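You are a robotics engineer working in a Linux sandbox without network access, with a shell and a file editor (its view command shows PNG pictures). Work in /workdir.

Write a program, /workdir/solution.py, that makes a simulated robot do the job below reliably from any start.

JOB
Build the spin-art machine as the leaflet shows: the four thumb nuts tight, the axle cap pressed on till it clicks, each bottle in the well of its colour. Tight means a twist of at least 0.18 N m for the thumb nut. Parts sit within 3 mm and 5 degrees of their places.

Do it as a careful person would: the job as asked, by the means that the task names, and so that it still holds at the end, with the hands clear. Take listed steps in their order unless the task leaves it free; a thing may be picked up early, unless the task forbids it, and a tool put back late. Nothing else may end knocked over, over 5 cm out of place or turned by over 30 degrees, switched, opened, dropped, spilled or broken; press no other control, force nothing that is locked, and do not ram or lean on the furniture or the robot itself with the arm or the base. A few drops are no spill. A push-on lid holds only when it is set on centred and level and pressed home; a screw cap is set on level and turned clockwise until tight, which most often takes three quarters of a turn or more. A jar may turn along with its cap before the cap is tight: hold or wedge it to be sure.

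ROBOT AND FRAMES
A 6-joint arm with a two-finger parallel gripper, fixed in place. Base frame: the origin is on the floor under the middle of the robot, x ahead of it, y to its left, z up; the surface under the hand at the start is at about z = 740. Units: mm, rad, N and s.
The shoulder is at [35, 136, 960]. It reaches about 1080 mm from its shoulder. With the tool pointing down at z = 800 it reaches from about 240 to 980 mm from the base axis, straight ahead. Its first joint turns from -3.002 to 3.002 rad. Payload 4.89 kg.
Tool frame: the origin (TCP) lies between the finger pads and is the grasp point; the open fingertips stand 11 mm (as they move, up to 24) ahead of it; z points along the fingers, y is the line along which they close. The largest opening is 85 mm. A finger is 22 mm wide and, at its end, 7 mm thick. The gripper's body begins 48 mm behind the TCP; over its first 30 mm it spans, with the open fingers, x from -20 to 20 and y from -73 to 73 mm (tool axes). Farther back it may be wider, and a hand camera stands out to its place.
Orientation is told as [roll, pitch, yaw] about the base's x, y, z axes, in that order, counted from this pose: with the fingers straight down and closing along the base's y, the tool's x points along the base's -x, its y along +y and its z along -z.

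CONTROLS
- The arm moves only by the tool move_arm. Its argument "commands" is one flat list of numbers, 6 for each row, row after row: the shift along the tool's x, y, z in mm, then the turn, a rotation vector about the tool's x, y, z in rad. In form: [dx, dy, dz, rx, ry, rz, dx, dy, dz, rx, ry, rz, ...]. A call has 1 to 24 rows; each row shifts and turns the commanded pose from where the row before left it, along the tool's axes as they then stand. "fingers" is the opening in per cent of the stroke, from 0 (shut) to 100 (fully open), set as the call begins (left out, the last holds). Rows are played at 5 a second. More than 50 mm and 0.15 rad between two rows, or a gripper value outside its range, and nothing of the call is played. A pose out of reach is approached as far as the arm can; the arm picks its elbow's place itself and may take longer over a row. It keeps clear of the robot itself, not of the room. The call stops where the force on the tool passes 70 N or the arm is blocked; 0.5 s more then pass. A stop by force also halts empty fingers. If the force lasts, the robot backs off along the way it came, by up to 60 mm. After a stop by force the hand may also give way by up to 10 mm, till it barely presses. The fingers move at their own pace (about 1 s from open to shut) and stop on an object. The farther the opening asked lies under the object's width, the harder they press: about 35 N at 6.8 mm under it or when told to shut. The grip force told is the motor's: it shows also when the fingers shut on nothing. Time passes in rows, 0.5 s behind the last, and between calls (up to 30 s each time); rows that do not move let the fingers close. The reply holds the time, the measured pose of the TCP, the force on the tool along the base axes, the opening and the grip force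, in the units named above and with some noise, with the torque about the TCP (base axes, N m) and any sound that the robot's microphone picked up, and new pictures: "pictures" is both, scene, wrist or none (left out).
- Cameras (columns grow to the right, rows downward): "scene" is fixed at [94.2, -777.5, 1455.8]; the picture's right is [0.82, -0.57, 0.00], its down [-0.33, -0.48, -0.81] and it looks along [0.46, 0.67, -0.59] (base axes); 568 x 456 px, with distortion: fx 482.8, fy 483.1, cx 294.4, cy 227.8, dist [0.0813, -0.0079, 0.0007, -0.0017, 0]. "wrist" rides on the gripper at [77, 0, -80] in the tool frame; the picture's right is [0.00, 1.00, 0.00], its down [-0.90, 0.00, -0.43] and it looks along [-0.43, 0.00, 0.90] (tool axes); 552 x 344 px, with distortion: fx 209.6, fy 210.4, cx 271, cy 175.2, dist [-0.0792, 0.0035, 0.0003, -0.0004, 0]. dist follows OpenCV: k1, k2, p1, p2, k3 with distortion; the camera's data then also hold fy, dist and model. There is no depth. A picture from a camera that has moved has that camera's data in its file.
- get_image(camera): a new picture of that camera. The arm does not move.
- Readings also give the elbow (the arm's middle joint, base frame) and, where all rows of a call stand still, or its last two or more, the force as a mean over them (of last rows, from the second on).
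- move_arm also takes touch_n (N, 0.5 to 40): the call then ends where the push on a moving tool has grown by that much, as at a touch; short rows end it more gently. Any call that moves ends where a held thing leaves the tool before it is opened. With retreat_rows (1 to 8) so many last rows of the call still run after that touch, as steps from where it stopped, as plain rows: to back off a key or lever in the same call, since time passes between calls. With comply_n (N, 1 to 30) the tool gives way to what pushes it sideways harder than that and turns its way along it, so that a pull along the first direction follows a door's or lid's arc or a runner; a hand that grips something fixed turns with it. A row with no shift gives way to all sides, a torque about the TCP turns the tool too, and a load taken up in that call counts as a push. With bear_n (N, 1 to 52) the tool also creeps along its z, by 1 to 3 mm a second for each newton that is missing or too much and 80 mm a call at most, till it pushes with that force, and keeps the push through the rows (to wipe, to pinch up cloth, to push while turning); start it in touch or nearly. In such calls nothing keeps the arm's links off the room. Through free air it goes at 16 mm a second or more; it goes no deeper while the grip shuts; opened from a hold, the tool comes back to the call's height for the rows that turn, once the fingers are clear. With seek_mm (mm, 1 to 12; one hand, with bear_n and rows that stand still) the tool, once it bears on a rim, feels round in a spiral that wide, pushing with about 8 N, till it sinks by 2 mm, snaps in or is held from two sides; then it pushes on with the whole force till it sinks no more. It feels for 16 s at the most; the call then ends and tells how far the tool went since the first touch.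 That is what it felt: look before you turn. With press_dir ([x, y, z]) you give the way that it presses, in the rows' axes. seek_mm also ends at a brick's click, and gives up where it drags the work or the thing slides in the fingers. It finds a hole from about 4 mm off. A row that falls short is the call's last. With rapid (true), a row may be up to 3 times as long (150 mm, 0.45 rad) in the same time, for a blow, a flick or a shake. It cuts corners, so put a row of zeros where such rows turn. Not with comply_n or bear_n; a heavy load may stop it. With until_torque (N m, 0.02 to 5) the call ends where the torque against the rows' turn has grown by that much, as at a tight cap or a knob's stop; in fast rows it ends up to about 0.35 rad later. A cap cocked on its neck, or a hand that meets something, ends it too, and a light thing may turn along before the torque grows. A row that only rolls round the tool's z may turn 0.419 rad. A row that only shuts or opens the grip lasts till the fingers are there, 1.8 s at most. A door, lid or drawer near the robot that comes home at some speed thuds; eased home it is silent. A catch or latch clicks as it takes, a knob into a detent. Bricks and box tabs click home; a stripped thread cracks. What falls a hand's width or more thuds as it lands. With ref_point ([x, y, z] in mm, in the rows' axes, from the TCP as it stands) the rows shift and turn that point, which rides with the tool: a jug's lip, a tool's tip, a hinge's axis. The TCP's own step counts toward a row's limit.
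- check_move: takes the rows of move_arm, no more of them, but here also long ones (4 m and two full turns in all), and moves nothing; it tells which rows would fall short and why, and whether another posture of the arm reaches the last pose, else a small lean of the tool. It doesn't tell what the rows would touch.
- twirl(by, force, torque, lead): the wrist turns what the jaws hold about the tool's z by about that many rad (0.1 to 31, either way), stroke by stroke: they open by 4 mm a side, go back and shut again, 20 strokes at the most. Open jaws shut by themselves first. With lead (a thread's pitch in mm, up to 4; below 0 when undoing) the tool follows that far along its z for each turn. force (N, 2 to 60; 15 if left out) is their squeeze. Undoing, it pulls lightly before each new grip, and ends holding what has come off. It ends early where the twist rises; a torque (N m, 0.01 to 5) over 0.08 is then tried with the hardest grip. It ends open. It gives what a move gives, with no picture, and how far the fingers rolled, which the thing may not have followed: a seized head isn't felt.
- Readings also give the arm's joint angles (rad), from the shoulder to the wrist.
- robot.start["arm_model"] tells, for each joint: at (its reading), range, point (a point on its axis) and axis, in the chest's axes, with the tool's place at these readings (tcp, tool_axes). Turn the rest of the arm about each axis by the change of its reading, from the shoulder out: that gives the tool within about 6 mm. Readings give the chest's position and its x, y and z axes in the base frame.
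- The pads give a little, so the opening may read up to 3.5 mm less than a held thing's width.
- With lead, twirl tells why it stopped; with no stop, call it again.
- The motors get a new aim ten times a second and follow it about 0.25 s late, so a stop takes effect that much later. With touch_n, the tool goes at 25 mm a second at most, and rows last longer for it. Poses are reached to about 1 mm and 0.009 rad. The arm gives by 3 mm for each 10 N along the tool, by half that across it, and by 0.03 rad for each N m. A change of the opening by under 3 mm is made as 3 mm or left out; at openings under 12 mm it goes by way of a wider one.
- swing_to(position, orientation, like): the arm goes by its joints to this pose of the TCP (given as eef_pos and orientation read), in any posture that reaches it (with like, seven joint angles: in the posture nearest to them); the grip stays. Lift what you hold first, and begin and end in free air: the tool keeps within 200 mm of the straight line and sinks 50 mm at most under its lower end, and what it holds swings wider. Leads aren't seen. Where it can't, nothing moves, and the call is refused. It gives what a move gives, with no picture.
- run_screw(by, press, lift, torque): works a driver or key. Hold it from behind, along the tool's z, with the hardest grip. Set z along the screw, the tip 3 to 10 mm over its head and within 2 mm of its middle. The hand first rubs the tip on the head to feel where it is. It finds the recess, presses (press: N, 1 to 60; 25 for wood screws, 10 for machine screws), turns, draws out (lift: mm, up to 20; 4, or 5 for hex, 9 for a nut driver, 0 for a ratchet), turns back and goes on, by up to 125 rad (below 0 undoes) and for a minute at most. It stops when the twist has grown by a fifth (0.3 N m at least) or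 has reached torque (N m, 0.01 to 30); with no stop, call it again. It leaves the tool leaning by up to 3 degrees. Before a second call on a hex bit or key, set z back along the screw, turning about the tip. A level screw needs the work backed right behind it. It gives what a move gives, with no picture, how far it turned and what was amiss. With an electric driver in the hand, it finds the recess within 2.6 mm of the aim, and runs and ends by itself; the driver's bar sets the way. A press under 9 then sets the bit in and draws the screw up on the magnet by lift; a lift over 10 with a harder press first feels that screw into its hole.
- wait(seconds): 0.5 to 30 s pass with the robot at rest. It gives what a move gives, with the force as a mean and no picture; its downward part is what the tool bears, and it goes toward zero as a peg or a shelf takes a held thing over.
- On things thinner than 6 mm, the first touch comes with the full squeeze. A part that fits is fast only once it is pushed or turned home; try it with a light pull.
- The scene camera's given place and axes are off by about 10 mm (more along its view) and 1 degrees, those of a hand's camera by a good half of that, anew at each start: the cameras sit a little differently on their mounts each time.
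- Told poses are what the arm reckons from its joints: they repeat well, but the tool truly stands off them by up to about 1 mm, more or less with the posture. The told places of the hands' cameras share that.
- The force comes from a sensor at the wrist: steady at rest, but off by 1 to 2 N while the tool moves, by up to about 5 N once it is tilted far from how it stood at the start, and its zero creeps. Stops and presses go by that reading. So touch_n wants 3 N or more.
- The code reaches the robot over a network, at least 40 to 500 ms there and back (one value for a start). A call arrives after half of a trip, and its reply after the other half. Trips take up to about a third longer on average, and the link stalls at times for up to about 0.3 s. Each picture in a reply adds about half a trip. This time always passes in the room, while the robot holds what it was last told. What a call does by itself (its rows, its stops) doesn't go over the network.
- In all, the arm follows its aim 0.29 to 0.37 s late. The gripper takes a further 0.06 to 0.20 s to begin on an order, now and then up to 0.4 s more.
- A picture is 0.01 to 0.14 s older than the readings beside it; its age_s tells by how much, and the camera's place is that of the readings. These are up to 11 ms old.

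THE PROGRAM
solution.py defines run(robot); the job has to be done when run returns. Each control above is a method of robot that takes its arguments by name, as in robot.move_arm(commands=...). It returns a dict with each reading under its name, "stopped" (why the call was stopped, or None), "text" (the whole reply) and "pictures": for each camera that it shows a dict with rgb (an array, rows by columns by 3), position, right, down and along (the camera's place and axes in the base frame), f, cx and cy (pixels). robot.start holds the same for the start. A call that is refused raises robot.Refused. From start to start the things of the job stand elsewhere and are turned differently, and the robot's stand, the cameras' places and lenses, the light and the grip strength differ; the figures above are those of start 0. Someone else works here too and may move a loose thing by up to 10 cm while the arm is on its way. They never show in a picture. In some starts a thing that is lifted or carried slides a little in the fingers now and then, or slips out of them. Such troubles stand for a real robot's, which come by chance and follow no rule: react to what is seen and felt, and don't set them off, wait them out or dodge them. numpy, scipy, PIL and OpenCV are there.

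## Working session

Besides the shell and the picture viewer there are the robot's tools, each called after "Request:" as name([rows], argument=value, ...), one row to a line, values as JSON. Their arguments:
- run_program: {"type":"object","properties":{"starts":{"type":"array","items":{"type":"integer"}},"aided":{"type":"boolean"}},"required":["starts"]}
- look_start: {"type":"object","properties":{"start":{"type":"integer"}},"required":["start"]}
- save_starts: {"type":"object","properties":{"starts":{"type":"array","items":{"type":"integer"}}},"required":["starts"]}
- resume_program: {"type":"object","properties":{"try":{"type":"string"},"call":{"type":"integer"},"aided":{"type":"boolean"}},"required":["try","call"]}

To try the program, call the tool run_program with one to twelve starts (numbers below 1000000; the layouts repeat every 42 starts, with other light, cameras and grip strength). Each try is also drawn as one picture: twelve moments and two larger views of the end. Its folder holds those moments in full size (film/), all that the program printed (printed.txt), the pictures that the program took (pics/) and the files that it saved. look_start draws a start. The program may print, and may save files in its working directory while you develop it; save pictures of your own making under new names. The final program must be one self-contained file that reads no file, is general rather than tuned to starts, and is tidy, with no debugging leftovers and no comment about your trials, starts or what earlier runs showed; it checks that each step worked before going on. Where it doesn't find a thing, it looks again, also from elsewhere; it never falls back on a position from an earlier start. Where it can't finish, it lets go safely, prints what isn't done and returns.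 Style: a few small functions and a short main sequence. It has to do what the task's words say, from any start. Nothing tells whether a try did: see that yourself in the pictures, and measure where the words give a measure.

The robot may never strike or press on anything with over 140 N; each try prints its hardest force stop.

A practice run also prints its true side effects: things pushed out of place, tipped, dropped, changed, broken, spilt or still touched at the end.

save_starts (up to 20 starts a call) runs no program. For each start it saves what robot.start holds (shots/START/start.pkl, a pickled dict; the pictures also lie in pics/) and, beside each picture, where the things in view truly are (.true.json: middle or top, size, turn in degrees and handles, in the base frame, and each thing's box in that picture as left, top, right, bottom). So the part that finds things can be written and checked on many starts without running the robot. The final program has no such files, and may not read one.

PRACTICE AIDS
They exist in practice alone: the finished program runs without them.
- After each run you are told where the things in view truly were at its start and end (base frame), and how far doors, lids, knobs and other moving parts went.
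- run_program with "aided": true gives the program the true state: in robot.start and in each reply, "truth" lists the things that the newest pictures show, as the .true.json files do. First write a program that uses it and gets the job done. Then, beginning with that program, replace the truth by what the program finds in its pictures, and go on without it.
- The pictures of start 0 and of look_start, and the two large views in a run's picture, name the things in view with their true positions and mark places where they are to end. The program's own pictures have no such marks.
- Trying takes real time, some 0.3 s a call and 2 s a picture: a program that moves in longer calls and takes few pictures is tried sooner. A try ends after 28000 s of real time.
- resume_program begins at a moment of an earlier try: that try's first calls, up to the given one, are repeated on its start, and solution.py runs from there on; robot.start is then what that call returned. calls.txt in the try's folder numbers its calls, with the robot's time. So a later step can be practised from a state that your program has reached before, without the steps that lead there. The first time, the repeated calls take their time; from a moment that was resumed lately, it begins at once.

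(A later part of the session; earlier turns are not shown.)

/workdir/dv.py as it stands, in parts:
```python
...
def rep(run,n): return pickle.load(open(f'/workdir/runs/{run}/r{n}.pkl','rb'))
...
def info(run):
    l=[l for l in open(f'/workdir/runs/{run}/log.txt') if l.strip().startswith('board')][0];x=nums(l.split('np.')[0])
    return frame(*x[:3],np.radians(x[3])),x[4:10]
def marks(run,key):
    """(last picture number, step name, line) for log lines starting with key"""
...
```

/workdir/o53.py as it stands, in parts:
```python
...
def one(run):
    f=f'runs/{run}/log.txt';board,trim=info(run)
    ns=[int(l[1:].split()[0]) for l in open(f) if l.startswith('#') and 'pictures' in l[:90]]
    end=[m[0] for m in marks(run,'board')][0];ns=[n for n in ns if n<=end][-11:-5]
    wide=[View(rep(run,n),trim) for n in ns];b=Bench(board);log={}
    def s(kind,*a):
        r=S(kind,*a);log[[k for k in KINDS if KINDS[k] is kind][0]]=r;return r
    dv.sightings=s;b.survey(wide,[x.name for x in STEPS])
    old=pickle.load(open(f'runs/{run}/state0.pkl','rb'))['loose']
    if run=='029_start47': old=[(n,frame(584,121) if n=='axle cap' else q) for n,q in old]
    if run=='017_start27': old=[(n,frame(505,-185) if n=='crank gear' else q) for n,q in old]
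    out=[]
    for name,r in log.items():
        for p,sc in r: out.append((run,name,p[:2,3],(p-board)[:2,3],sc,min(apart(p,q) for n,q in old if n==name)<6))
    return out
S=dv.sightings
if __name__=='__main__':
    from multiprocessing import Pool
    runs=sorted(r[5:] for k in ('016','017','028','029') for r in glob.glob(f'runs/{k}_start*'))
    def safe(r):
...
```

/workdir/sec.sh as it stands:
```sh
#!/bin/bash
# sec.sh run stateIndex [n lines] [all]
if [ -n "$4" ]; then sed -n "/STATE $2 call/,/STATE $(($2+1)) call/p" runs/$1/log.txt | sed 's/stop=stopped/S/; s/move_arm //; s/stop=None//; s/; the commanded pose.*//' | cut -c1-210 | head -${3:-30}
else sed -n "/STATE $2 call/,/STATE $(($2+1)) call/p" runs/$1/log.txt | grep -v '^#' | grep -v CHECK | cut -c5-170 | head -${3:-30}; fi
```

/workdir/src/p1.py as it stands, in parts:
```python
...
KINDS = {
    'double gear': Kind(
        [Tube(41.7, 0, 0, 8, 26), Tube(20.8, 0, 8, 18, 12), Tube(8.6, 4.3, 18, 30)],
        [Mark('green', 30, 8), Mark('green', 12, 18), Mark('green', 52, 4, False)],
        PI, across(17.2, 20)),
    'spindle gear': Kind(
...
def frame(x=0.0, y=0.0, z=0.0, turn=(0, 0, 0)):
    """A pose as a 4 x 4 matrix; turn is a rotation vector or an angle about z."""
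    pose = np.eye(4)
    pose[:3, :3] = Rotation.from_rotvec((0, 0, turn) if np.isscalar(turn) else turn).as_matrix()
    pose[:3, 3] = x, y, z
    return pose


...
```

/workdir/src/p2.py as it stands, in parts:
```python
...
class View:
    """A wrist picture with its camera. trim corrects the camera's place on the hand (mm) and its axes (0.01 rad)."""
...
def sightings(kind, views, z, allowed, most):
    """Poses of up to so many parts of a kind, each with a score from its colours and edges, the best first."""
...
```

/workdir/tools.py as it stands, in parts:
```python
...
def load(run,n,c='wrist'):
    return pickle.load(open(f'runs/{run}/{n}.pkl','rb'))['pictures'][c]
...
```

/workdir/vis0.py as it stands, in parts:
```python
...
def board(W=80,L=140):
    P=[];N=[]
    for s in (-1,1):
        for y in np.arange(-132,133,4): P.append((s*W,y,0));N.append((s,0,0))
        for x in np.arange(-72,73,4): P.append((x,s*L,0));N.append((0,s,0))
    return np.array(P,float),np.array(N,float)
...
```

Request:
run_program(starts=[84,85,86,88,89,90,91,93,94,99,104,105])

```text
start 84: the program ran to its end; ended at 1062 s after 473 calls; force stops 0; side effects: none; picture: runs/031_start84/film.png
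truly, at the start (base frame, mm): spindle gear middle [382.0, -231.0, 769.0], turned -68.0 degrees; double gear middle [394.0, -378.0, 755.0], turned -108.0 degrees; crank gear middle [534.0, -203.0, 765.0], turned -80.0 degrees; spacer middle [492.0, 167.0, 756.0], turned -46.0 degrees; spacer middle [725.0, 175.0, 756.0], turned -25.0 degrees; spacer middle [444.0, 40.0, 756.0], turned -56.0 degrees; spacer middle [738.0, 129.0, 756.0], turned 51.0 degrees; gear cover middle [628.0, 320.0, 750.0], turned 0.0 degrees; splash guard middle [709.0, -229.0, 760.0], turned -91.0 degrees; turntable middle [740.0, -415.0, 750.0], turned -172.0 degrees; round canvas middle [391.0, 486.0, 748.0], turned 91.0 degrees; crank middle [737.0, -91.0, 760.0], turned -84.0 degrees; dropper bottle middle [821.0, 474.0, 780.0], turned -117.0 degrees; dropper bottle middle [353.0, 352.0, 780.0], turned 142.0 degrees; thumb nut middle [395.0, 144.0, 746.0], turned -64.0 degrees; thumb nut middle [453.0, -13.0, 746.0], turned -129.0 degrees
truly, at the end (base frame, mm): double gear middle [609.0, 41.0, 783.0], turned -91.0 degrees; crank gear middle [609.0, -22.0, 803.0], turned -90.0 degrees; spacer middle [547.0, -85.0, 784.0], turned -105.0 degrees; spacer middle [673.0, -84.0, 784.0], turned -15.0 degrees; gear cover middle [609.0, 39.0, 810.0], turned -90.0 degrees; splash guard middle [608.0, 99.0, 824.0], turned -150.0 degrees; turntable middle [609.0, 99.0, 828.0], turned -84.0 degrees; round canvas middle [608.0, 99.0, 834.0], turned 152.0 degrees; crank middle [609.0, -38.0, 835.0], turned -89.0 degrees; dropper bottle middle [549.0, 18.0, 844.0], turned -87.0 degrees; dropper bottle middle [669.0, 18.0, 844.0], turned 81.0 degrees; thumb nut middle [545.0, 161.0, 810.0],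 turned -30.0 degrees; thumb nut middle [671.0, 162.0, 810.0], turned -163.0 degrees; thumb nut middle [546.0, -85.0, 810.0], turned 131.0 degrees; thumb nut middle [672.0, -84.0, 810.0], turned 151.0 degrees; axle cap middle [609.0, -23.0, 838.0], turned 82.0 degrees

start 85: the program ran to its end; ended at 1330 s after 538 calls; force stops 0; side effects: none; picture: runs/031_start85/film.png
truly, at the start (base frame, mm): spindle gear middle [451.0, -164.0, 769.0], turned 165.0 degrees; double gear middle [541.0, -99.0, 755.0], turned 102.0 degrees; crank gear middle [337.0, 152.0, 765.0], turned -127.0 degrees; spacer middle [865.0, 472.0, 756.0], turned -22.0 degrees; spacer middle [837.0, 395.0, 756.0], turned 91.0 degrees; spacer middle [718.0, 222.0, 756.0], turned -9.0 degrees; spacer middle [714.0, 124.0, 756.0], turned -9.0 degrees; gear cover middle [628.0, 420.0, 750.0], turned 0.0 degrees; splash guard middle [720.0, -91.0, 760.0], turned -91.0 degrees; turntable middle [699.0, -299.0, 750.0], turned -114.0 degrees; round canvas middle [461.0, 671.0, 748.0], turned 141.0 degrees; crank middle [743.0, 33.0, 760.0], turned -87.0 degrees; dropper bottle middle [624.0, 649.0, 780.0], turned -141.0 degrees; dropper bottle middle [530.0, 566.0, 780.0], turned 128.0 degrees; thumb nut middle [763.0, 184.0, 746.0], turned 71.0 degrees; thumb nut middle [320.0, 413.0, 746.0], turned -111.0 degrees
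truly, at the end (base frame, mm): double gear middle [601.0, 144.0, 783.0], turned -89.0 degrees; crank gear middle [603.0, 81.0, 803.0], turned 151.0 degrees; spacer middle [540.0, 18.0, 784.0], turned -60.0 degrees; spacer middle [536.0, 263.0, 784.0], turned 70.0 degrees; spacer middle [666.0, 20.0, 784.0], turned 53.0 degrees; gear cover middle [601.0, 142.0, 810.0], turned -89.0 degrees; splash guard middle [600.0, 201.0, 824.0], turned 33.0 degrees; turntable middle [600.0, 202.0, 828.0], turned -87.0 degrees; round canvas middle [600.0, 202.0, 834.0], turned -39.0 degrees; crank middle [603.0, 65.0, 835.0], turned -89.0 degrees; dropper bottle middle [543.0, 120.0, 844.0], turned -137.0 degrees; dropper bottle middle [661.0, 123.0, 844.0], turned 40.0 degrees; thumb nut middle [535.0, 263.0, 810.0], turned 62.0 degrees; thumb nut middle [661.0, 266.0, 810.0], turned -178.0 degrees; thumb nut middle [667.0, 20.0, 810.0], turned 59.0 degrees; thumb nut middle [541.0, 17.0, 810.0], turned -76.0 degrees
spacer: the spacer is not between the fingers
canvas: stopped in row 12: the held thing left the tool; the commanded pose is now the measured one

start 86: the program ran to its end; ended at 1348 s after 539 calls; force stops 0; side effects: none; picture: runs/031_start86/film.png
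truly, at the start (base frame, mm): spindle gear middle [600.0, -287.0, 769.0], turned 53.0 degrees; double gear middle [469.0, -44.0, 755.0], turned -73.0 degrees; crank gear middle [708.0, -66.0, 765.0], turned 88.0 degrees; spacer middle [638.0, 217.0, 756.0], turned 137.0 degrees; spacer middle [771.0, 361.0, 756.0], turned -22.0 degrees; spacer middle [887.0, 150.0, 756.0], turned -58.0 degrees; spacer middle [987.0, -87.0, 756.0], turned 87.0 degrees; gear cover middle [778.0, 470.0, 750.0], turned 0.0 degrees; splash guard middle [860.0, -48.0, 760.0], turned -83.0 degrees; turntable middle [938.0, -227.0, 750.0], turned 174.0 degrees; round canvas middle [656.0, 696.0, 748.0], turned 7.0 degrees; crank middle [889.0, 84.0, 760.0], turned 133.0 degrees; dropper bottle middle [772.0, 615.0, 780.0], turned 42.0 degrees; dropper bottle middle [696.0, 587.0, 780.0], turned -4.0 degrees; thumb nut middle [556.0, 507.0, 746.0], turned 46.0 degrees; thumb nut middle [545.0, 208.0, 746.0], turned 68.0 degrees
truly, at the end (base frame, mm): double gear middle [750.0, 190.0, 783.0], turned -92.0 degrees; crank gear middle [747.0, 127.0, 803.0], turned -153.0 degrees; spacer middle [682.0, 68.0, 784.0], turned -130.0 degrees; spacer middle [692.0, 313.0, 784.0], turned -26.0 degrees; spacer middle [808.0, 63.0, 784.0], turned -13.0 degrees; gear cover middle [750.0, 189.0, 810.0], turned -92.0 degrees; splash guard middle [752.0, 248.0, 824.0], turned 66.0 degrees; turntable middle [753.0, 249.0, 828.0], turned -32.0 degrees; round canvas middle [753.0, 249.0, 834.0], turned 3.0 degrees; crank middle [746.0, 112.0, 835.0], turned -93.0 degrees; dropper bottle middle [690.0, 170.0, 844.0], turned 35.0 degrees; dropper bottle middle [808.0, 166.0, 844.0], turned -74.0 degrees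; thumb nut middle [818.0, 308.0, 810.0], turned 37.0 degrees; thumb nut middle [692.0, 313.0, 810.0], turned 87.0 degrees; thumb nut middle [808.0, 63.0, 810.0], turned -161.0 degrees; thumb nut middle [682.0, 68.0, 810.0], turned 129.0 degrees
spindle gear: the spindle gear has shifted in the fingers
thumb nut: stopped in row 7: the held thing left the tool; the commanded pose is now the measured one

start 88: the program ran to its end; ended at 1301 s after 475 calls; force stops 0; side effects: none; picture: runs/031_start88/film.png
truly, at the start (base frame, mm): spindle gear middle [669.0, -183.0, 769.0], turned -119.0 degrees; double gear middle [669.0, -321.0, 755.0], turned 171.0 degrees; crank gear middle [552.0, -169.0, 765.0], turned -132.0 degrees; spacer middle [597.0, 232.0, 756.0], turned -47.0 degrees; spacer middle [778.0, 256.0, 756.0], turned 71.0 degrees; spacer middle [842.0, 256.0, 756.0], turned -157.0 degrees; spacer middle [955.0, -210.0, 756.0], turned 66.0 degrees; gear cover middle [726.0, 385.0, 750.0], turned 7.0 degrees; splash guard middle [814.0, -162.0, 760.0], turned -96.0 degrees; turntable middle [859.0, -329.0, 750.0], turned 105.0 degrees; round canvas middle [666.0, 548.0, 748.0], turned 175.0 degrees; crank middle [846.0, 33.0, 760.0], turned 87.0 degrees; dropper bottle middle [504.0, 330.0, 780.0], turned 168.0 degrees; dropper bottle middle [576.0, 554.0, 780.0], turned 122.0 degrees; thumb nut middle [434.0, 215.0, 746.0], turned 72.0 degrees; thumb nut middle [508.0, 145.0, 746.0], turned 19.0 degrees
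truly, at the end (base frame, mm): double gear middle [703.0, 95.0, 783.0], turned 91.0 degrees; crank gear middle [703.0, 31.0, 803.0], turned 151.0 degrees; spacer middle [637.0, 214.0, 784.0], turned -76.0 degrees; spacer middle [768.0, -30.0, 784.0], turned 167.0 degrees; spacer middle [642.0, -32.0, 784.0], turned -113.0 degrees; gear cover middle [702.0, 92.0, 810.0], turned -89.0 degrees; splash guard middle [700.0, 152.0, 824.0], turned -123.0 degrees; turntable middle [701.0, 152.0, 828.0], turned -150.0 degrees; round canvas middle [701.0, 153.0, 834.0], turned 143.0 degrees; crank middle [704.0, 16.0, 835.0], turned -89.0 degrees; dropper bottle middle [643.0, 70.0, 844.0], turned -162.0 degrees; dropper bottle middle [762.0, 72.0, 844.0], turned 61.0 degrees; thumb nut middle [764.0, 216.0, 810.0], turned 105.0 degrees; thumb nut middle [638.0, 214.0, 810.0], turned -13.0 degrees; thumb nut middle [768.0, -30.0, 810.0], turned 160.0 degrees; thumb nut middle [642.0, -32.0, 810.0], turned 57.0 degrees

start 89: the program ran to its end; ended at 1199 s after 526 calls; force stops 0; side effects: none; picture: runs/031_start89/film.png
truly, at the start (base frame, mm): spindle gear middle [603.0, -301.0, 769.0], turned 60.0 degrees; double gear middle [804.0, -328.0, 755.0], turned -14.0 degrees; crank gear middle [513.0, -140.0, 765.0], turned 179.0 degrees; spacer middle [835.0, 276.0, 756.0], turned 165.0 degrees; spacer middle [739.0, 264.0, 756.0], turned 21.0 degrees; spacer middle [940.0, -226.0, 756.0], turned 122.0 degrees; spacer middle [836.0, 162.0, 756.0], turned -110.0 degrees; gear cover middle [748.0, 394.0, 750.0], turned 2.0 degrees; splash guard middle [711.0, -161.0, 760.0], turned -113.0 degrees; turntable middle [979.0, -310.0,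 750.0], turned -11.0 degrees; round canvas middle [693.0, 556.0, 748.0], turned 85.0 degrees; crank middle [852.0, 12.0, 760.0], turned -109.0 degrees; dropper bottle middle [946.0, 504.0, 780.0], turned -103.0 degrees; dropper bottle middle [527.0, 414.0, 780.0], turned -15.0 degrees; thumb nut middle [495.0, 96.0, 746.0], turned 163.0 degrees; thumb nut middle [544.0, 251.0, 746.0], turned -34.0 degrees
truly, at the end (base frame, mm): double gear middle [707.0, 93.0, 783.0], turned 91.0 degrees; crank gear middle [707.0, 29.0, 803.0], turned -149.0 degrees; spacer middle [644.0, -33.0, 784.0], turned 54.0 degrees; spacer middle [643.0, 213.0, 784.0], turned -153.0 degrees; spacer middle [770.0, -33.0, 784.0], turned 167.0 degrees; gear cover middle [707.0, 90.0, 810.0], turned -90.0 degrees; splash guard middle [707.0, 150.0, 824.0], turned 46.0 degrees; turntable middle [707.0, 151.0, 828.0], turned 32.0 degrees; round canvas middle [706.0, 151.0, 834.0], turned -156.0 degrees; crank middle [708.0, 14.0, 835.0], turned -89.0 degrees; dropper bottle middle [647.0, 69.0, 844.0], turned -72.0 degrees; dropper bottle middle [766.0, 70.0, 844.0], turned -110.0 degrees; thumb nut middle [644.0, -33.0, 810.0], turned 95.0 degrees; thumb nut middle [769.0, 213.0, 810.0], turned -13.0 degrees; thumb nut middle [643.0, 213.0, 810.0], turned -96.0 degrees; thumb nut middle [770.0, -33.0, 810.0], turned -141.0 degrees
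cover: stopped in row 6: the held thing left the tool; the commanded pose is now the measured one

start 90: the program ran to its end; ended at 1482 s after 590 calls; force stops 1, the hardest at 101 N; side effects: none; picture: runs/031_start90/film.png
truly, at the start (base frame, mm): spindle gear middle [635.0, -197.0, 769.0], turned 66.0 degrees; double gear middle [607.0, -70.0, 755.0], turned 93.0 degrees; crank gear middle [473.0, -13.0, 765.0], turned -175.0 degrees; spacer middle [862.0, 439.0, 756.0], turned 41.0 degrees; spacer middle [924.0, 490.0, 756.0], turned -163.0 degrees; spacer middle [775.0, 247.0, 756.0], turned -115.0 degrees; spacer middle [778.0, 288.0, 756.0], turned -111.0 degrees; gear cover middle [678.0, 470.0, 750.0], turned 0.0 degrees; splash guard middle [762.0, -47.0, 760.0], turned -89.0 degrees; turntable middle [792.0, -224.0, 750.0], turned 11.0 degrees; round canvas middle [444.0, 444.0, 748.0], turned -74.0 degrees; crank middle [799.0, 154.0, 760.0], turned 92.0 degrees; dropper bottle middle [477.0, 681.0, 780.0], turned 55.0 degrees; dropper bottle middle [539.0, 644.0, 780.0], turned -58.0 degrees; thumb nut middle [500.0, 337.0, 746.0], turned 75.0 degrees; thumb nut middle [446.0, 265.0, 746.0], turned 145.0 degrees
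truly, at the end (base frame, mm): double gear middle [652.0, 190.0, 783.0], turned -91.0 degrees; crank gear middle [650.0, 127.0, 803.0], turned -152.0 degrees; spacer middle [585.0, 67.0, 784.0], turned -163.0 degrees; spacer middle [711.0, 62.0, 784.0], turned 103.0 degrees; spacer middle [594.0, 313.0, 784.0], turned -136.0 degrees; gear cover middle [652.0, 189.0, 810.0], turned -92.0 degrees; splash guard middle [655.0, 248.0, 824.0], turned -25.0 degrees; turntable middle [654.0, 249.0, 828.0], turned -91.0 degrees; round canvas middle [655.0, 249.0, 834.0], turned -98.0 degrees; crank middle [650.0, 112.0, 835.0], turned -92.0 degrees; dropper bottle middle [592.0, 171.0, 844.0], turned -7.0 degrees; dropper bottle middle [711.0, 166.0, 844.0], turned -150.0 degrees; thumb nut middle [594.0, 313.0, 810.0], turned 30.0 degrees; thumb nut middle [585.0, 67.0, 810.0], turned 48.0 degrees; thumb nut middle [711.0, 63.0, 810.0], turned -24.0 degrees; thumb nut middle [720.0, 309.0, 810.0], turned 50.0 degrees
crank gear: stopped in row 13: the held thing left the tool; the commanded pose is now the measured one
spacer: the spacer is not between the fingers
axle cap: stopped in row 14: the force on the tool passed its limit at 101 N (the readings are from after the stop); the commanded pose is now the measured one

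start 91: the program ran to its end; ended at 1210 s after 478 calls; force stops 0; side effects: none; picture: runs/031_start91/film.png
truly, at the start (base frame, mm): spindle gear middle [580.0, -355.0, 769.0], turned -140.0 degrees; double gear middle [635.0, -264.0, 755.0], turned -82.0 degrees; crank gear middle [614.0, -137.0, 765.0], turned 168.0 degrees; spacer middle [850.0, 546.0, 756.0], turned 107.0 degrees; spacer middle [593.0, 259.0, 756.0], turned 88.0 degrees; spacer middle [571.0, 182.0, 756.0], turned -153.0 degrees; spacer middle [943.0, 305.0, 756.0], turned -113.0 degrees; gear cover middle [720.0, 411.0, 750.0], turned -10.0 degrees; splash guard middle [823.0, -145.0, 760.0], turned -90.0 degrees; turntable middle [810.0, -309.0, 750.0], turned -146.0 degrees; round canvas middle [657.0, 569.0, 748.0], turned 165.0 degrees; crank middle [842.0, -33.0, 760.0], turned 29.0 degrees; dropper bottle middle [461.0, 447.0, 780.0], turned 6.0 degrees; dropper bottle middle [400.0, 237.0, 780.0], turned -89.0 degrees; thumb nut middle [537.0, 67.0, 746.0], turned 100.0 degrees; thumb nut middle [705.0, 264.0, 746.0], turned 59.0 degrees
truly, at the end (base frame, mm): double gear middle [708.0, 93.0, 783.0], turned -91.0 degrees; crank gear middle [708.0, 29.0, 803.0], turned -90.0 degrees; spacer middle [645.0, 213.0, 784.0], turned -174.0 degrees; spacer middle [770.0, -34.0, 784.0], turned -84.0 degrees; spacer middle [644.0, -32.0, 784.0], turned 161.0 degrees; gear cover middle [707.0, 90.0, 810.0], turned -90.0 degrees; splash guard middle [707.0, 151.0, 824.0], turned -174.0 degrees; turntable middle [708.0, 150.0, 828.0], turned -148.0 degrees; round canvas middle [708.0, 150.0, 834.0], turned 44.0 degrees; crank middle [708.0, 14.0,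 835.0], turned -90.0 degrees; dropper bottle middle [648.0, 70.0, 844.0], turned 9.0 degrees; dropper bottle middle [767.0, 71.0, 844.0], turned 177.0 degrees; thumb nut middle [644.0, -33.0, 810.0], turned 39.0 degrees; thumb nut middle [645.0, 213.0, 810.0], turned 173.0 degrees; thumb nut middle [770.0, -33.0, 810.0], turned 15.0 degrees; thumb nut middle [771.0, 213.0, 810.0], turned -100.0 degrees

start 93: the program ran to its end; ended at 1284 s after 499 calls; force stops 0; side effects: none; picture: runs/031_start93/film.png
truly, at the start (base frame, mm): spindle gear middle [705.0, -1.0, 769.0], turned -72.0 degrees; double gear middle [632.0, -92.0, 755.0], turned 167.0 degrees; crank gear middle [493.0, -67.0, 765.0], turned -159.0 degrees; spacer middle [670.0, 597.0, 756.0], turned 134.0 degrees; spacer middle [845.0, 57.0, 756.0], turned -63.0 degrees; spacer middle [828.0, 279.0, 756.0], turned -88.0 degrees; spacer middle [867.0, 197.0, 756.0], turned -94.0 degrees; gear cover middle [707.0, 435.0, 750.0], turned 2.0 degrees; splash guard middle [823.0, -45.0, 760.0], turned -90.0 degrees; turntable middle [707.0, -272.0, 750.0], turned 93.0 degrees; round canvas middle [895.0, 620.0, 748.0], turned 78.0 degrees; crank middle [822.0, 125.0, 760.0], turned -95.0 degrees; dropper bottle middle [561.0, 682.0, 780.0], turned 12.0 degrees; dropper bottle middle [408.0, 369.0, 780.0], turned -143.0 degrees; thumb nut middle [634.0, 650.0, 746.0], turned 33.0 degrees; thumb nut middle [452.0, 165.0, 746.0], turned -158.0 degrees
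truly, at the end (base frame, mm): double gear middle [709.0, 193.0, 783.0], turned 89.0 degrees; crank gear middle [708.0, 129.0, 803.0], turned 149.0 degrees; spacer middle [771.0, 67.0, 784.0], turned 159.0 degrees; spacer middle [646.0, 313.0, 784.0], turned -17.0 degrees; spacer middle [645.0, 67.0, 784.0], turned -21.0 degrees; gear cover middle [709.0, 189.0, 810.0], turned -90.0 degrees; splash guard middle [710.0, 249.0, 824.0], turned -178.0 degrees; turntable middle [708.0, 250.0, 828.0], turned 35.0 degrees; round canvas middle [708.0, 250.0, 834.0], turned 19.0 degrees; crank middle [708.0, 113.0, 835.0], turned -91.0 degrees; dropper bottle middle [649.0, 169.0, 844.0], turned -135.0 degrees; dropper bottle middle [768.0, 168.0, 844.0], turned 127.0 degrees; thumb nut middle [772.0, 313.0, 810.0], turned 0.0 degrees; thumb nut middle [646.0, 313.0, 810.0], turned 137.0 degrees; thumb nut middle [771.0, 67.0, 810.0], turned 27.0 degrees; thumb nut middle [645.0, 67.0, 810.0], turned -38.0 degrees
thumb nut: the thumb nut is not between the fingers

start 94: the program ran to its end; ended at 1116 s after 488 calls; force stops 0; side effects: none; picture: runs/031_start94/film.png
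truly, at the start (base frame, mm): spindle gear middle [541.0, -205.0, 769.0], turned -128.0 degrees; double gear middle [362.0, -279.0, 755.0], turned 154.0 degrees; crank gear middle [419.0, 34.0, 765.0], turned -94.0 degrees; spacer middle [489.0, 307.0, 756.0], turned 144.0 degrees; spacer middle [555.0, 331.0, 756.0], turned 87.0 degrees; spacer middle [441.0, 236.0, 756.0], turned -31.0 degrees; spacer middle [737.0, -5.0, 756.0], turned 178.0 degrees; gear cover middle [633.0, 462.0, 750.0], turned -178.0 degrees; splash guard middle [687.0, -130.0, 760.0], turned -92.0 degrees; turntable middle [850.0, -273.0, 750.0], turned 57.0 degrees; round canvas middle [589.0, 629.0, 748.0], turned -151.0 degrees; crank middle [746.0, 86.0, 760.0], turned -69.0 degrees; dropper bottle middle [754.0, 595.0, 780.0], turned -19.0 degrees; dropper bottle middle [306.0, 257.0, 780.0], turned -5.0 degrees; thumb nut middle [681.0, 345.0, 746.0], turned -74.0 degrees; thumb nut middle [416.0, 343.0, 746.0], turned 161.0 degrees
truly, at the end (base frame, mm): double gear middle [607.0, 141.0, 783.0], turned 78.0 degrees; crank gear middle [605.0, 78.0, 803.0], turned 32.0 degrees; spacer middle [544.0, 262.0, 784.0], turned 149.0 degrees; spacer middle [542.0, 15.0, 784.0], turned 9.0 degrees; spacer middle [669.0, 15.0, 784.0], turned 102.0 degrees; gear cover middle [606.0, 139.0, 810.0], turned -91.0 degrees; splash guard middle [606.0, 199.0, 824.0], turned -122.0 degrees; turntable middle [607.0, 198.0, 828.0], turned 146.0 degrees; round canvas middle [606.0, 198.0, 834.0], turned 145.0 degrees; crank middle [606.0, 62.0, 835.0], turned -88.0 degrees; dropper bottle middle [547.0, 119.0, 844.0], turned -19.0 degrees; dropper bottle middle [665.0, 118.0, 844.0], turned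 -66.0 degrees; thumb nut middle [670.0, 261.0, 810.0], turned -115.0 degrees; thumb nut middle [544.0, 262.0, 810.0], turned -180.0 degrees; thumb nut middle [668.0, 15.0, 810.0], turned -111.0 degrees; thumb nut middle [542.0, 16.0, 810.0], turned -84.0 degrees

start 99: the program ran to its end; ended at 1418 s after 608 calls; force stops 0; side effects: none; picture: runs/031_start99/film.png
truly, at the start (base frame, mm): spindle gear middle [618.0, -292.0, 769.0], turned 15.0 degrees; double gear middle [785.0, -357.0, 755.0], turned -112.0 degrees; crank gear middle [622.0, -121.0, 765.0], turned -107.0 degrees; spacer middle [652.0, 80.0, 756.0], turned 10.0 degrees; spacer middle [789.0, 506.0, 756.0], turned 153.0 degrees; spacer middle [953.0, 79.0, 756.0], turned 29.0 degrees; spacer middle [952.0, 251.0, 756.0], turned 82.0 degrees; gear cover middle [828.0, 370.0, 750.0], turned 0.0 degrees; splash guard middle [873.0, -194.0, 760.0], turned -86.0 degrees; turntable middle [1029.0, -343.0, 750.0], turned 55.0 degrees; round canvas middle [655.0, 514.0, 748.0], turned -124.0 degrees; crank middle [945.0, -68.0, 760.0], turned -102.0 degrees; dropper bottle middle [1036.0, 353.0, 780.0], turned -10.0 degrees; dropper bottle middle [551.0, 277.0, 780.0], turned 109.0 degrees; thumb nut middle [648.0, 331.0, 746.0], turned 3.0 degrees; thumb nut middle [672.0, -28.0, 746.0], turned -136.0 degrees
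truly, at the end (base frame, mm): double gear middle [805.0, 93.0, 783.0], turned 91.0 degrees; crank gear middle [806.0, 30.0, 803.0], turned -149.0 degrees; spacer middle [741.0, 212.0, 784.0], turned 18.0 degrees; spacer middle [744.0, -34.0, 784.0], turned -131.0 degrees; spacer middle [869.0, -31.0, 784.0], turned -71.0 degrees; gear cover middle [805.0, 90.0, 810.0], turned -89.0 degrees; splash guard middle [804.0, 151.0, 824.0], turned 155.0 degrees; turntable middle [805.0, 150.0, 828.0], turned 86.0 degrees; round canvas middle [804.0, 151.0, 834.0], turned 149.0 degrees; crank middle [806.0, 14.0, 835.0], turned -89.0 degrees; dropper bottle middle [746.0, 69.0, 844.0], turned 34.0 degrees; dropper bottle middle [865.0, 71.0, 844.0], turned 45.0 degrees; thumb nut middle [741.0, 213.0, 810.0], turned 30.0 degrees; thumb nut middle [870.0, -32.0, 810.0], turned 172.0 degrees; thumb nut middle [867.0, 214.0, 810.0], turned -29.0 degrees; thumb nut middle [744.0, -33.0, 810.0], turned 142.0 degrees
thumb nut: stopped in row 8: the held thing left the tool; the commanded pose is now the measured one
purple bottle: the purple bottle is not where it was
purple bottle: stopped in row 5: the held thing left the tool; the commanded pose is now the measured one

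start 104: the program ran to its end; ended at 1608 s after 608 calls; force stops 0; side effects: none; picture: runs/031_start104/film.png
truly, at the start (base frame, mm): spindle gear middle [819.0, -162.0, 769.0], turned -88.0 degrees; double gear middle [465.0, -176.0, 755.0], turned 169.0 degrees; crank gear middle [622.0, -44.0, 765.0], turned -76.0 degrees; spacer middle [991.0, 450.0, 756.0], turned 95.0 degrees; spacer middle [570.0, 218.0, 756.0], turned 13.0 degrees; spacer middle [843.0, 115.0, 756.0], turned -62.0 degrees; spacer middle [845.0, 206.0, 756.0], turned -53.0 degrees; gear cover middle [652.0, 468.0, 750.0], turned -177.0 degrees; splash guard middle [803.0, -42.0, 760.0], turned -91.0 degrees; turntable middle [923.0, -197.0, 750.0], turned 140.0 degrees; round canvas middle [942.0, 546.0, 748.0], turned -177.0 degrees; crank middle [914.0, -81.0, 760.0], turned -73.0 degrees; dropper bottle middle [543.0, 645.0, 780.0], turned 72.0 degrees; dropper bottle middle [668.0, 622.0, 780.0], turned -155.0 degrees; thumb nut middle [493.0, 210.0, 746.0], turned -130.0 degrees; thumb nut middle [567.0, 118.0, 746.0], turned 120.0 degrees
truly, at the end (base frame, mm): double gear middle [709.0, 193.0, 783.0], turned -89.0 degrees; crank gear middle [709.0, 130.0, 803.0], turned 30.0 degrees; spacer middle [647.0, 314.0, 784.0], turned 85.0 degrees; spacer middle [772.0, 68.0, 784.0], turned 38.0 degrees; spacer middle [645.0, 69.0, 784.0], turned -74.0 degrees; gear cover middle [710.0, 192.0, 810.0], turned -90.0 degrees; splash guard middle [711.0, 253.0, 824.0], turned 0.0 degrees; turntable middle [709.0, 251.0, 828.0], turned -35.0 degrees; round canvas middle [709.0, 251.0, 834.0], turned -148.0 degrees; crank middle [708.0, 115.0, 835.0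], turned -90.0 degrees; dropper bottle middle [650.0, 172.0, 844.0], turned -73.0 degrees; dropper bottle middle [769.0, 171.0, 844.0], turned 70.0 degrees; thumb nut middle [772.0, 314.0, 810.0], turned -126.0 degrees; thumb nut middle [771.0, 68.0, 810.0], turned 66.0 degrees; thumb nut middle [645.0, 68.0, 810.0], turned -155.0 degrees; thumb nut middle [646.0, 314.0, 810.0], turned 123.0 degrees
spacer: stopped in row 6: the held thing left the tool; the commanded pose is now the measured one
spacer: something is in the way of the fingers
canvas: stopped in row 7: the held thing left the tool; the commanded pose is now the measured one
orange bottle: stopped in row 15: the held thing left the tool; the commanded pose is now the measured one

start 105: the program ran to its end; ended at 1296 s after 512 calls; force stops 0; side effects: none; picture: runs/031_start105/film.png
truly, at the start (base frame, mm): spindle gear middle [863.0, -209.0, 769.0], turned 109.0 degrees; double gear middle [712.0, -182.0, 755.0], turned -88.0 degrees; crank gear middle [616.0, -20.0, 765.0], turned -92.0 degrees; spacer middle [967.0, 536.0, 756.0], turned 116.0 degrees; spacer middle [904.0, 457.0, 756.0], turned 30.0 degrees; spacer middle [853.0, 339.0, 756.0], turned -90.0 degrees; spacer middle [523.0, 242.0, 756.0], turned -123.0 degrees; gear cover middle [728.0, 470.0, 750.0], turned 0.0 degrees; splash guard middle [814.0, -43.0, 760.0], turned -91.0 degrees; turntable middle [499.0, -178.0, 750.0], turned -68.0 degrees; round canvas middle [608.0, 736.0, 748.0], turned 76.0 degrees; crank middle [855.0, 80.0, 760.0], turned -78.0 degrees; dropper bottle middle [548.0, 554.0, 780.0], turned -8.0 degrees; dropper bottle middle [810.0, 634.0, 780.0], turned -39.0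 degrees; thumb nut middle [463.0, 38.0, 746.0], turned -84.0 degrees; thumb nut middle [844.0, 274.0, 746.0], turned -36.0 degrees
truly, at the end (base frame, mm): double gear middle [707.0, 193.0, 783.0], turned 90.0 degrees; crank gear middle [707.0, 130.0, 803.0], turned -150.0 degrees; spacer middle [644.0, 68.0, 784.0], turned -87.0 degrees; spacer middle [770.0, 68.0, 784.0], turned 158.0 degrees; spacer middle [645.0, 313.0, 784.0], turned -56.0 degrees; gear cover middle [708.0, 190.0, 810.0], turned -90.0 degrees; splash guard middle [707.0, 250.0, 824.0], turned 153.0 degrees; turntable middle [708.0, 251.0, 828.0], turned -83.0 degrees; round canvas middle [707.0, 251.0, 834.0], turned -162.0 degrees; crank middle [707.0, 114.0, 835.0], turned -90.0 degrees; dropper bottle middle [648.0, 170.0, 844.0], turned 24.0 degrees; dropper bottle middle [767.0, 170.0, 844.0], turned -101.0 degrees; thumb nut middle [644.0, 68.0, 810.0], turned -89.0 degrees; thumb nut middle [770.0, 67.0, 810.0], turned -7.0 degrees; thumb nut middle [645.0, 314.0, 810.0], turned 93.0 degrees; thumb nut middle [771.0, 313.0, 810.0], turned 105.0 degrees
```

```bash
cd /workdir; for s in 84 85 86 88 89 90 91 93 94 99 104 105; do echo -n "$s: "; tail -n 5 runs/031_start$s/log.txt | grep -c DONE; done | tr '\n' ' '; echo; ./sec.sh 031_start90 16 200 all | grep -v CHECK | cut -c1-190 | grep -B22 -A16 TROUBLE | head -60
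```

```text
84: 1 85: 1 86: 1 88: 1 89: 1 90: 1 91: 1 93: 1 94: 1 99: 1 104: 1 105: 1 
    STATE 16 call 488
    ===== axle cap
    plan lean axle cap [988.7  426.13] cost 24710.7 [17.6   4.    2.97  0.    0.   -0.79  0.  ] [169.79 -45.     0.  ]
#490 n=24 {'fingers': 34.24} -> t=1251.1 p=[820.4, 392.3, 941.9] o=[0.002, 0.475, 1.784] F=[-0.9, -1.0, -0.5] T=[0.07, -0.15, 0.01] w=29.2 g=0.1  
#491 n=14 {'fingers': 34.24} -> t=1254.5 p=[973.6, 430.6, 951.4] o=[0.016, 0.801, 2.956] F=[-4.1, 1.5, 3.6] T=[0.01, -0.26, 0.15] w=29.2 g=0.2 S in row 14: the force on the tool passed its l
    TROUBLE stopped in row 14: the force on the tool passed its limit at 101 N (th [973.6 430.6 951.4] 
#492 n=2 {'fingers': 44.35} -> t=1257.1 p=[972.8, 431.0, 953.0] o=[0.016, 0.801, 2.955] F=[-3.34, -0.31, 0.04] T=[0.06, -0.32, 0.12] w=38.1 g=0.1  stops so far: 1, the hardest at 101 N
#493 n=4 {} -> t=1258.7 p=[974.4, 427.9, 979.5] o=[0.007, 0.797, 2.947] F=[-1.3, -2.0, -1.4] T=[0.15, -0.28, 0.16] w=38.1 g=0.2  stops so far: 1, the hardest at 101 N
#494 n=24 {'fingers': 100.0} -> t=1264.5 p=[808.1, 387.2, 848.1] o=[0.002, 0.15, 0.546] F=[-0.7, -0.6, 0.1] T=[0.07, -0.09, -0.03] w=85.3 g=0.0  stops so far: 1, the hardest at 101 N
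#495 n=11 {'fingers': 100.0} -> t=1267.5 p=[681.9, 190.0, 935.4] o=[0.007, -0.003, 0.002] F=[-0.5, -0.5, -0.4] T=[0.09, -0.04, -0.04] w=85.3 g=0.0  stops so far: 1, the hardest at 101 N
#496 n=1 {'pictures': 'wrist'} -> t=1268.5 p=[682.1, 190.4, 935.4] o=[0.003, -0.002, 0.001] F=[-0.19, -0.2, -0.41] T=[0.03, 0.02, -0.04] w=85.3 g=0.1  stops so far: 1, the hardest at 101 N
    track [-0.19 -0.02] -0.0 0.42 [651.79 189.5 ]
#497 n=8 {'fingers': 100.0} -> t=1272.0 p=[862.5, 393.8, 898.4] o=[-0.004, 0.005, 0.0] F=[0.0, -0.8, 0.2] T=[0.11, 0.02, -0.03] w=85.3 g=0.1  stops so far: 1, the hardest at 101 N
#498 n=1 {'pictures': 'wrist'} -> t=1273.0 p=[862.7, 393.8, 898.5] o=[-0.002, 0.003, 0.0] F=[0.0, -0.63, 0.3] T=[0.08, 0.0, -0.03] w=85.3 g=0.0  stops so far: 1, the hardest at 101 N
#499 n=7 {'fingers': 100.0} -> t=1275.5 p=[857.9, 407.3, 899.3] o=[-0.004, 0.004, -0.901] F=[-0.4, -0.4, 0.2] T=[0.07, -0.07, -0.02] w=85.3 g=0.1  stops so far: 1, the hardest at 101 N
#500 n=1 {'pictures': 'wrist'} -> t=1276.5 p=[858.0, 407.2, 899.3] o=[-0.003, 0.003, -0.899] F=[-0.28, -0.49, 0.05] T=[0.07, -0.05, -0.02] w=85.3 g=0.0  stops so far: 1, the hardest at 101 N
#501 n=10 {'fingers': 100.0} -> t=1279.7 p=[855.4, 404.9, 909.5] o=[0.002, 0.0, -1.807] F=[-0.4, -1.1, -0.1] T=[0.17, -0.04, -0.02] w=85.3 g=0.0  stops so far: 1, the hardest at 101 N
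#502 n=1 {'pictures': 'wrist'} -> t=1280.7 p=[855.6, 404.9, 909.5] o=[0.004, 0.0, -1.805] F=[-0.5, -1.1, -0.01] T=[0.18, -0.06, -0.03] w=85.3 g=0.0  stops so far: 1, the hardest at 101 N
    ranked [(0, 0), (0, 0), (0, 0)]
    EXAMINE [988.7  426.13 779.52] 120 nothing
#503 n=3 {'fingers': 100.0} -> t=1288.3 p=[821.6, 393.7, 1020.9] o=[0.005, 0.002, -1.805] F=[0.0, -0.6, -0.5] T=[0.1, 0.03, -0.04] w=85.3 g=0.0  stops so far: 1, the hardest at 101 N
#504 n=14 {} -> t=1291.9 p=[451.4, 189.0, 1021.0] o=[-0.002, -0.002, -0.003] F=[-0.5, -0.4, -0.2] T=[0.07, -0.04, -0.04] w=85.3 g=0.1  stops so far: 1, the hardest at 101 N
```

```bash
cd /workdir; grep -n REFRESH runs/031_start90/log.txt; ./sec.sh 031_start90 16 | sed -n 8,18p; cat > o56.py <<'E'
from dv import *
import o53
for st in (0,16): print([(n,q[:2,3]) for n,q in pickle.load(open(f'runs/031_start90/state{st}.pkl','rb'))['loose'] if n=='axle cap'])
for r in o53.one('031_start90'):
    if r[1] in('axle cap','spacer'): print(r[1:])
E
python o56.py; grep -h 'plan' runs/0{16,17,28,29,31}_start*/log.txt | awk '{for(i=1;i<=NF;i++) if($i=="cost" && $(i+1)>500) print}' | cut -c5-140
```

```text
259:    REFRESH axle cap [925.96 490.38] [937.55 480.81]
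268:    REFRESH axle cap [937.55 480.81] [925.32 503.51]
324:    REFRESH axle cap [925.32 503.51] [878.82 457.12]
333:    REFRESH axle cap [878.82 457.12] [862.17 439.42]
410:    REFRESH axle cap [862.17 439.42] [988.7  426.13]
ranked [(0, 323), (135, 168), (90, 142)]
EXAMINE [ 397.83 -101.45  749.34] 120 [399.15 -97.61 739.51] tilt 0.0 foot 739.5 0.66
ranked [(0, 239), (25, 119), (25, 106)]
EXAMINE [399.15 -97.61 747.97] 75 [399.11 -97.61 740.15] tilt 0.0 foot 740.2 0.72
plan axle cap [399.11 -97.61] cost 0.0
hidden 0.0
close tool [ 0.4   0.52 28.08] 0.61
in hand [ 0.23  0.32 28.57] change [-0.17 -0.2   0.49] [-0.   -0.08  0.02] 0.34
seat cost 10.1 err [-0.35 -0.34  0.12  0.   -0.   -0.  ]
RESULT axle cap gap -1.2 [ 0.52 -0.97]
PRESS 7.5 [-2.0, -1.5, 13.6]  snap
[('axle cap', array([925.96, 490.38]))]
[('axle cap', array([988.7 , 426.13]))]
('spacer', array([778.54, 289.55]), array([121.43,  99.15]), np.float64(1.5426594728241367), np.True_)
('spacer', array([862.19, 438.64]), array([205.08, 248.24]), np.float64(1.5102676282169627), np.True_)
('spacer', array([774.88, 246.76]), array([117.77,  56.36]), np.float64(1.4423009181677477), np.True_)
('spacer', array([398.38, -97.93]), array([-258.73, -288.33]), np.float64(1.41717620893461), np.True_)
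('spacer', array([922.14, 490.62]), array([265.03, 300.22]), np.float64(1.3231049554246814), np.False_)
('spacer', array([ 856.21, -444.71]), array([ 199.1 , -635.11]), np.float64(1.1482892087590857), np.False_)
('spacer', array([ 865.92, -450.43]), array([ 208.81, -640.83]), np.float64(1.052515854650339), np.False_)
('axle cap', array([925.92, 490.49]), array([268.81, 300.09]), np.float64(1.4685422674756419), np.True_)
('axle cap', array([ 851.72, -449.86]), array([ 194.61, -640.26]), np.float64(1.0867681736492167), np.False_)
('axle cap', array([ 825.73, -450.46]), array([ 168.62, -640.86]), np.float64(1.048593446626118), np.False_)
('axle cap', array([ 878.12, -469.23]), array([ 221.01, -659.63]), np.float64(0.9215525266600667), np.False_)
plan lean spacer [974.59 449.68] cost 5705.9 [17.6  12.    2.97  0.    0.  ] -55.0 [170. -55.   0.]
plan lean spacer [981.49 453.14] cost 8590.5 [17.6  12.    5.24  0.    0.  ] -14.999999999999998 [ 49.79  20.29 -19.49]
plan lean spacer [982.95 453.53] cost 11725.1 [17.6  12.    4.36  0.    0.  ] 35.0 [ 9.71 35.    0.  ]
plan lean spacer [904.38 620.65] cost 14728.3 [17.6  12.    4.01  0.    0.  ] -40.0 [-130.  -40.    0.]
plan lean spacer [902.57 620.8 ] cost 10698.4 [17.6  12.    3.67  0.    0.  ] -145.0 [35.11 35.    0.  ]
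plan lean purple bottle [1036.65  354.1 ] cost 3101.4 [27.   24.    0.17  0.    0.  ] 35.0 [10. 35. -0.]
plan lean crank gear [757.32 -20.91] cost 10833.2 [21.8  16.    3.84  0.    0.  ] -180.0 [73.35  0.    0.  ]
plan lean crank gear [757.3 -21.1] cost 10830.4 [21.8  16.    4.36  0.    0.  ] -180.0 [-100.6   -0.     0. ]
plan lean crank gear [757.34 -21.06] cost 10839.6 [21.8 16.   0.7  0.   0. ] -180.0 [-82.6   0.    0. ]
plan lean crank gear [757.35 -20.92] cost 10835.3 [21.8  16.    3.32  0.    0.  ] -180.0 [103.37   0.     0.  ]
plan lean crank gear [757.33 -21.08] cost 10961.7 [21.8  16.    4.01  0.    0.  ] 175.0 [-56.7  -5.    0. ]
plan lean crank gear [757.28 -21.08] cost 11130.5 [21.8  16.    2.97  0.    0.  ] -180.0 [51.29 -0.    0.  ]
plan lean crank gear [757.35 -21.15] cost 10866.6 [21.8  16.    3.49  0.    0.  ] -180.0 [-122.76    0.      0.  ]
plan lean thumb nut [679.95   0.85] cost 545.6 [26.    4.    3.14  0.    0.  ] -180.0 [-65.7  -0.    0. ]
plan lean axle cap [ 705.57 -801.92] cost 38399.7 [17.6   4.    3.32  0.    0.   -0.96  0.  ] [-43.62  33.81  16.96]
plan lean spacer [905.27 620.7 ] cost 1396.4 [17.6  12.    4.36  0.    0.   -0.52  0.6 ] [-110.    -30.     34.38]
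plan lean axle cap [988.7  426.13] cost 24710.7 [17.6   4.    2.97  0.    0.   -0.79  0.  ] [169.79 -45.     0.  ]
```

```bash
cd /workdir; for r in runs/0{28,29,31}_start*; do grep -B1 REFRESH $r/log.txt | grep sight | sed "s/^ */${r:13} /" | cut -c1-90; done | awk '{print}' | sed 's/sight //; s/MOVED//' | head -70; cat > o57.py <<'E'
# black things: score as cap and as spacer
from dv import *
def one(run):
    f=f'runs/{run}/log.txt';board,trim=info(run)
    ns=[int(l[1:].split()[0]) for l in open(f) if l.startswith('#') and 'pictures' in l[:90]]
    end=[m[0] for m in marks(run,'board')][0];ns=[n for n in ns if n<=end][-11:-5]
    wide=[View(rep(run,n),trim) for n in ns]
    old=[(n,q) for n,q in pickle.load(open(f'runs/{run}/state0.pkl','rb'))['loose'] if n in('spacer','axle cap')]
    if run=='029_start47': old=[(n,frame(584,121) if n=='axle cap' else q) for n,q in old]
    if run=='031_start90': old=[('spacer' if n=='axle cap' else 'axle cap' if q[0,3]<400 else n,q) for n,q in old]
    out=[]
    for n,q in old:
        sc=[max([s for p,s in sightings(KINDS[k],wide,board[2,3]-28,lambda xy:np.hypot(*(xy-q[:2,3]).T)<25,1)],default=0) for k in('axle cap','spacer')]
        out.append((run,n,*sc))
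    return out
if __name__=='__main__':
    from multiprocessing import Pool
    runs=sorted(r[5:] for k in ('016','017','028','029','031') for r in glob.glob(f'runs/{k}_start*'))
    R=sum(Pool(2).map(one,runs,1),[]);pickle.dump(R,open('black.pkl','wb'))
    for n in('axle cap','spacer'):
        a=np.array([r[2:] for r in R if r[1]==n]);print(n,'as cap',np.percentile(a[:,0],[0,2,10,50,90,98,100]),'as spacer',np.percentile(a[:,1],[0,2,10,50,90,98,100]),'diff',np.percentile(a[:,0]-a[:,1],[0,2,10,50,90,98,100]))
    m=sorted((round(float([r[2] for r in R if r[:2]==(run,'axle cap')][0]-max(r[2] for r in R if r[:2]==(run,'spacer'))),2),run) for run in runs);print(m[:6])
E
python o57.py
```

```text
t36 crank [709.18 -92.24] 17.3 1.51 0.57  18
t90 axle cap [937.55 480.81] -0.0 1.54 0.37  15
t90 axle cap [925.32 503.51] -0.0 1.48 0.44  26
t90 axle cap [878.82 457.12] 0.0 1.69 0.6  66
t90 axle cap [862.17 439.42] -15.0 1.44 0.6  24
t90 axle cap [988.7  426.13] -0.2 1.51 0.35  127
t91 crank gear [ 531.02 -147.71] 48.3 1.77 0.59  84
axle cap as cap [1.74 1.75 1.8  1.87 1.92 1.93 1.94] as spacer [0.   0.06 1.05 1.19 1.3  1.41 1.49] diff [0.41 0.42 0.58 0.67 0.8  1.76 1.9 ]
spacer as cap [1.26 1.39 1.54 1.66 1.72 1.74 1.76] as spacer [1.2  1.39 1.54 1.73 1.86 1.89 1.93] diff [-0.33 -0.29 -0.21 -0.09  0.06  0.15  0.27]
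[(0.03, '016_start12'), (0.06, '031_start105'), (0.08, '017_start24'), (0.1, '016_start18'), (0.1, '029_start56'), (0.11, '017_start21')]
```

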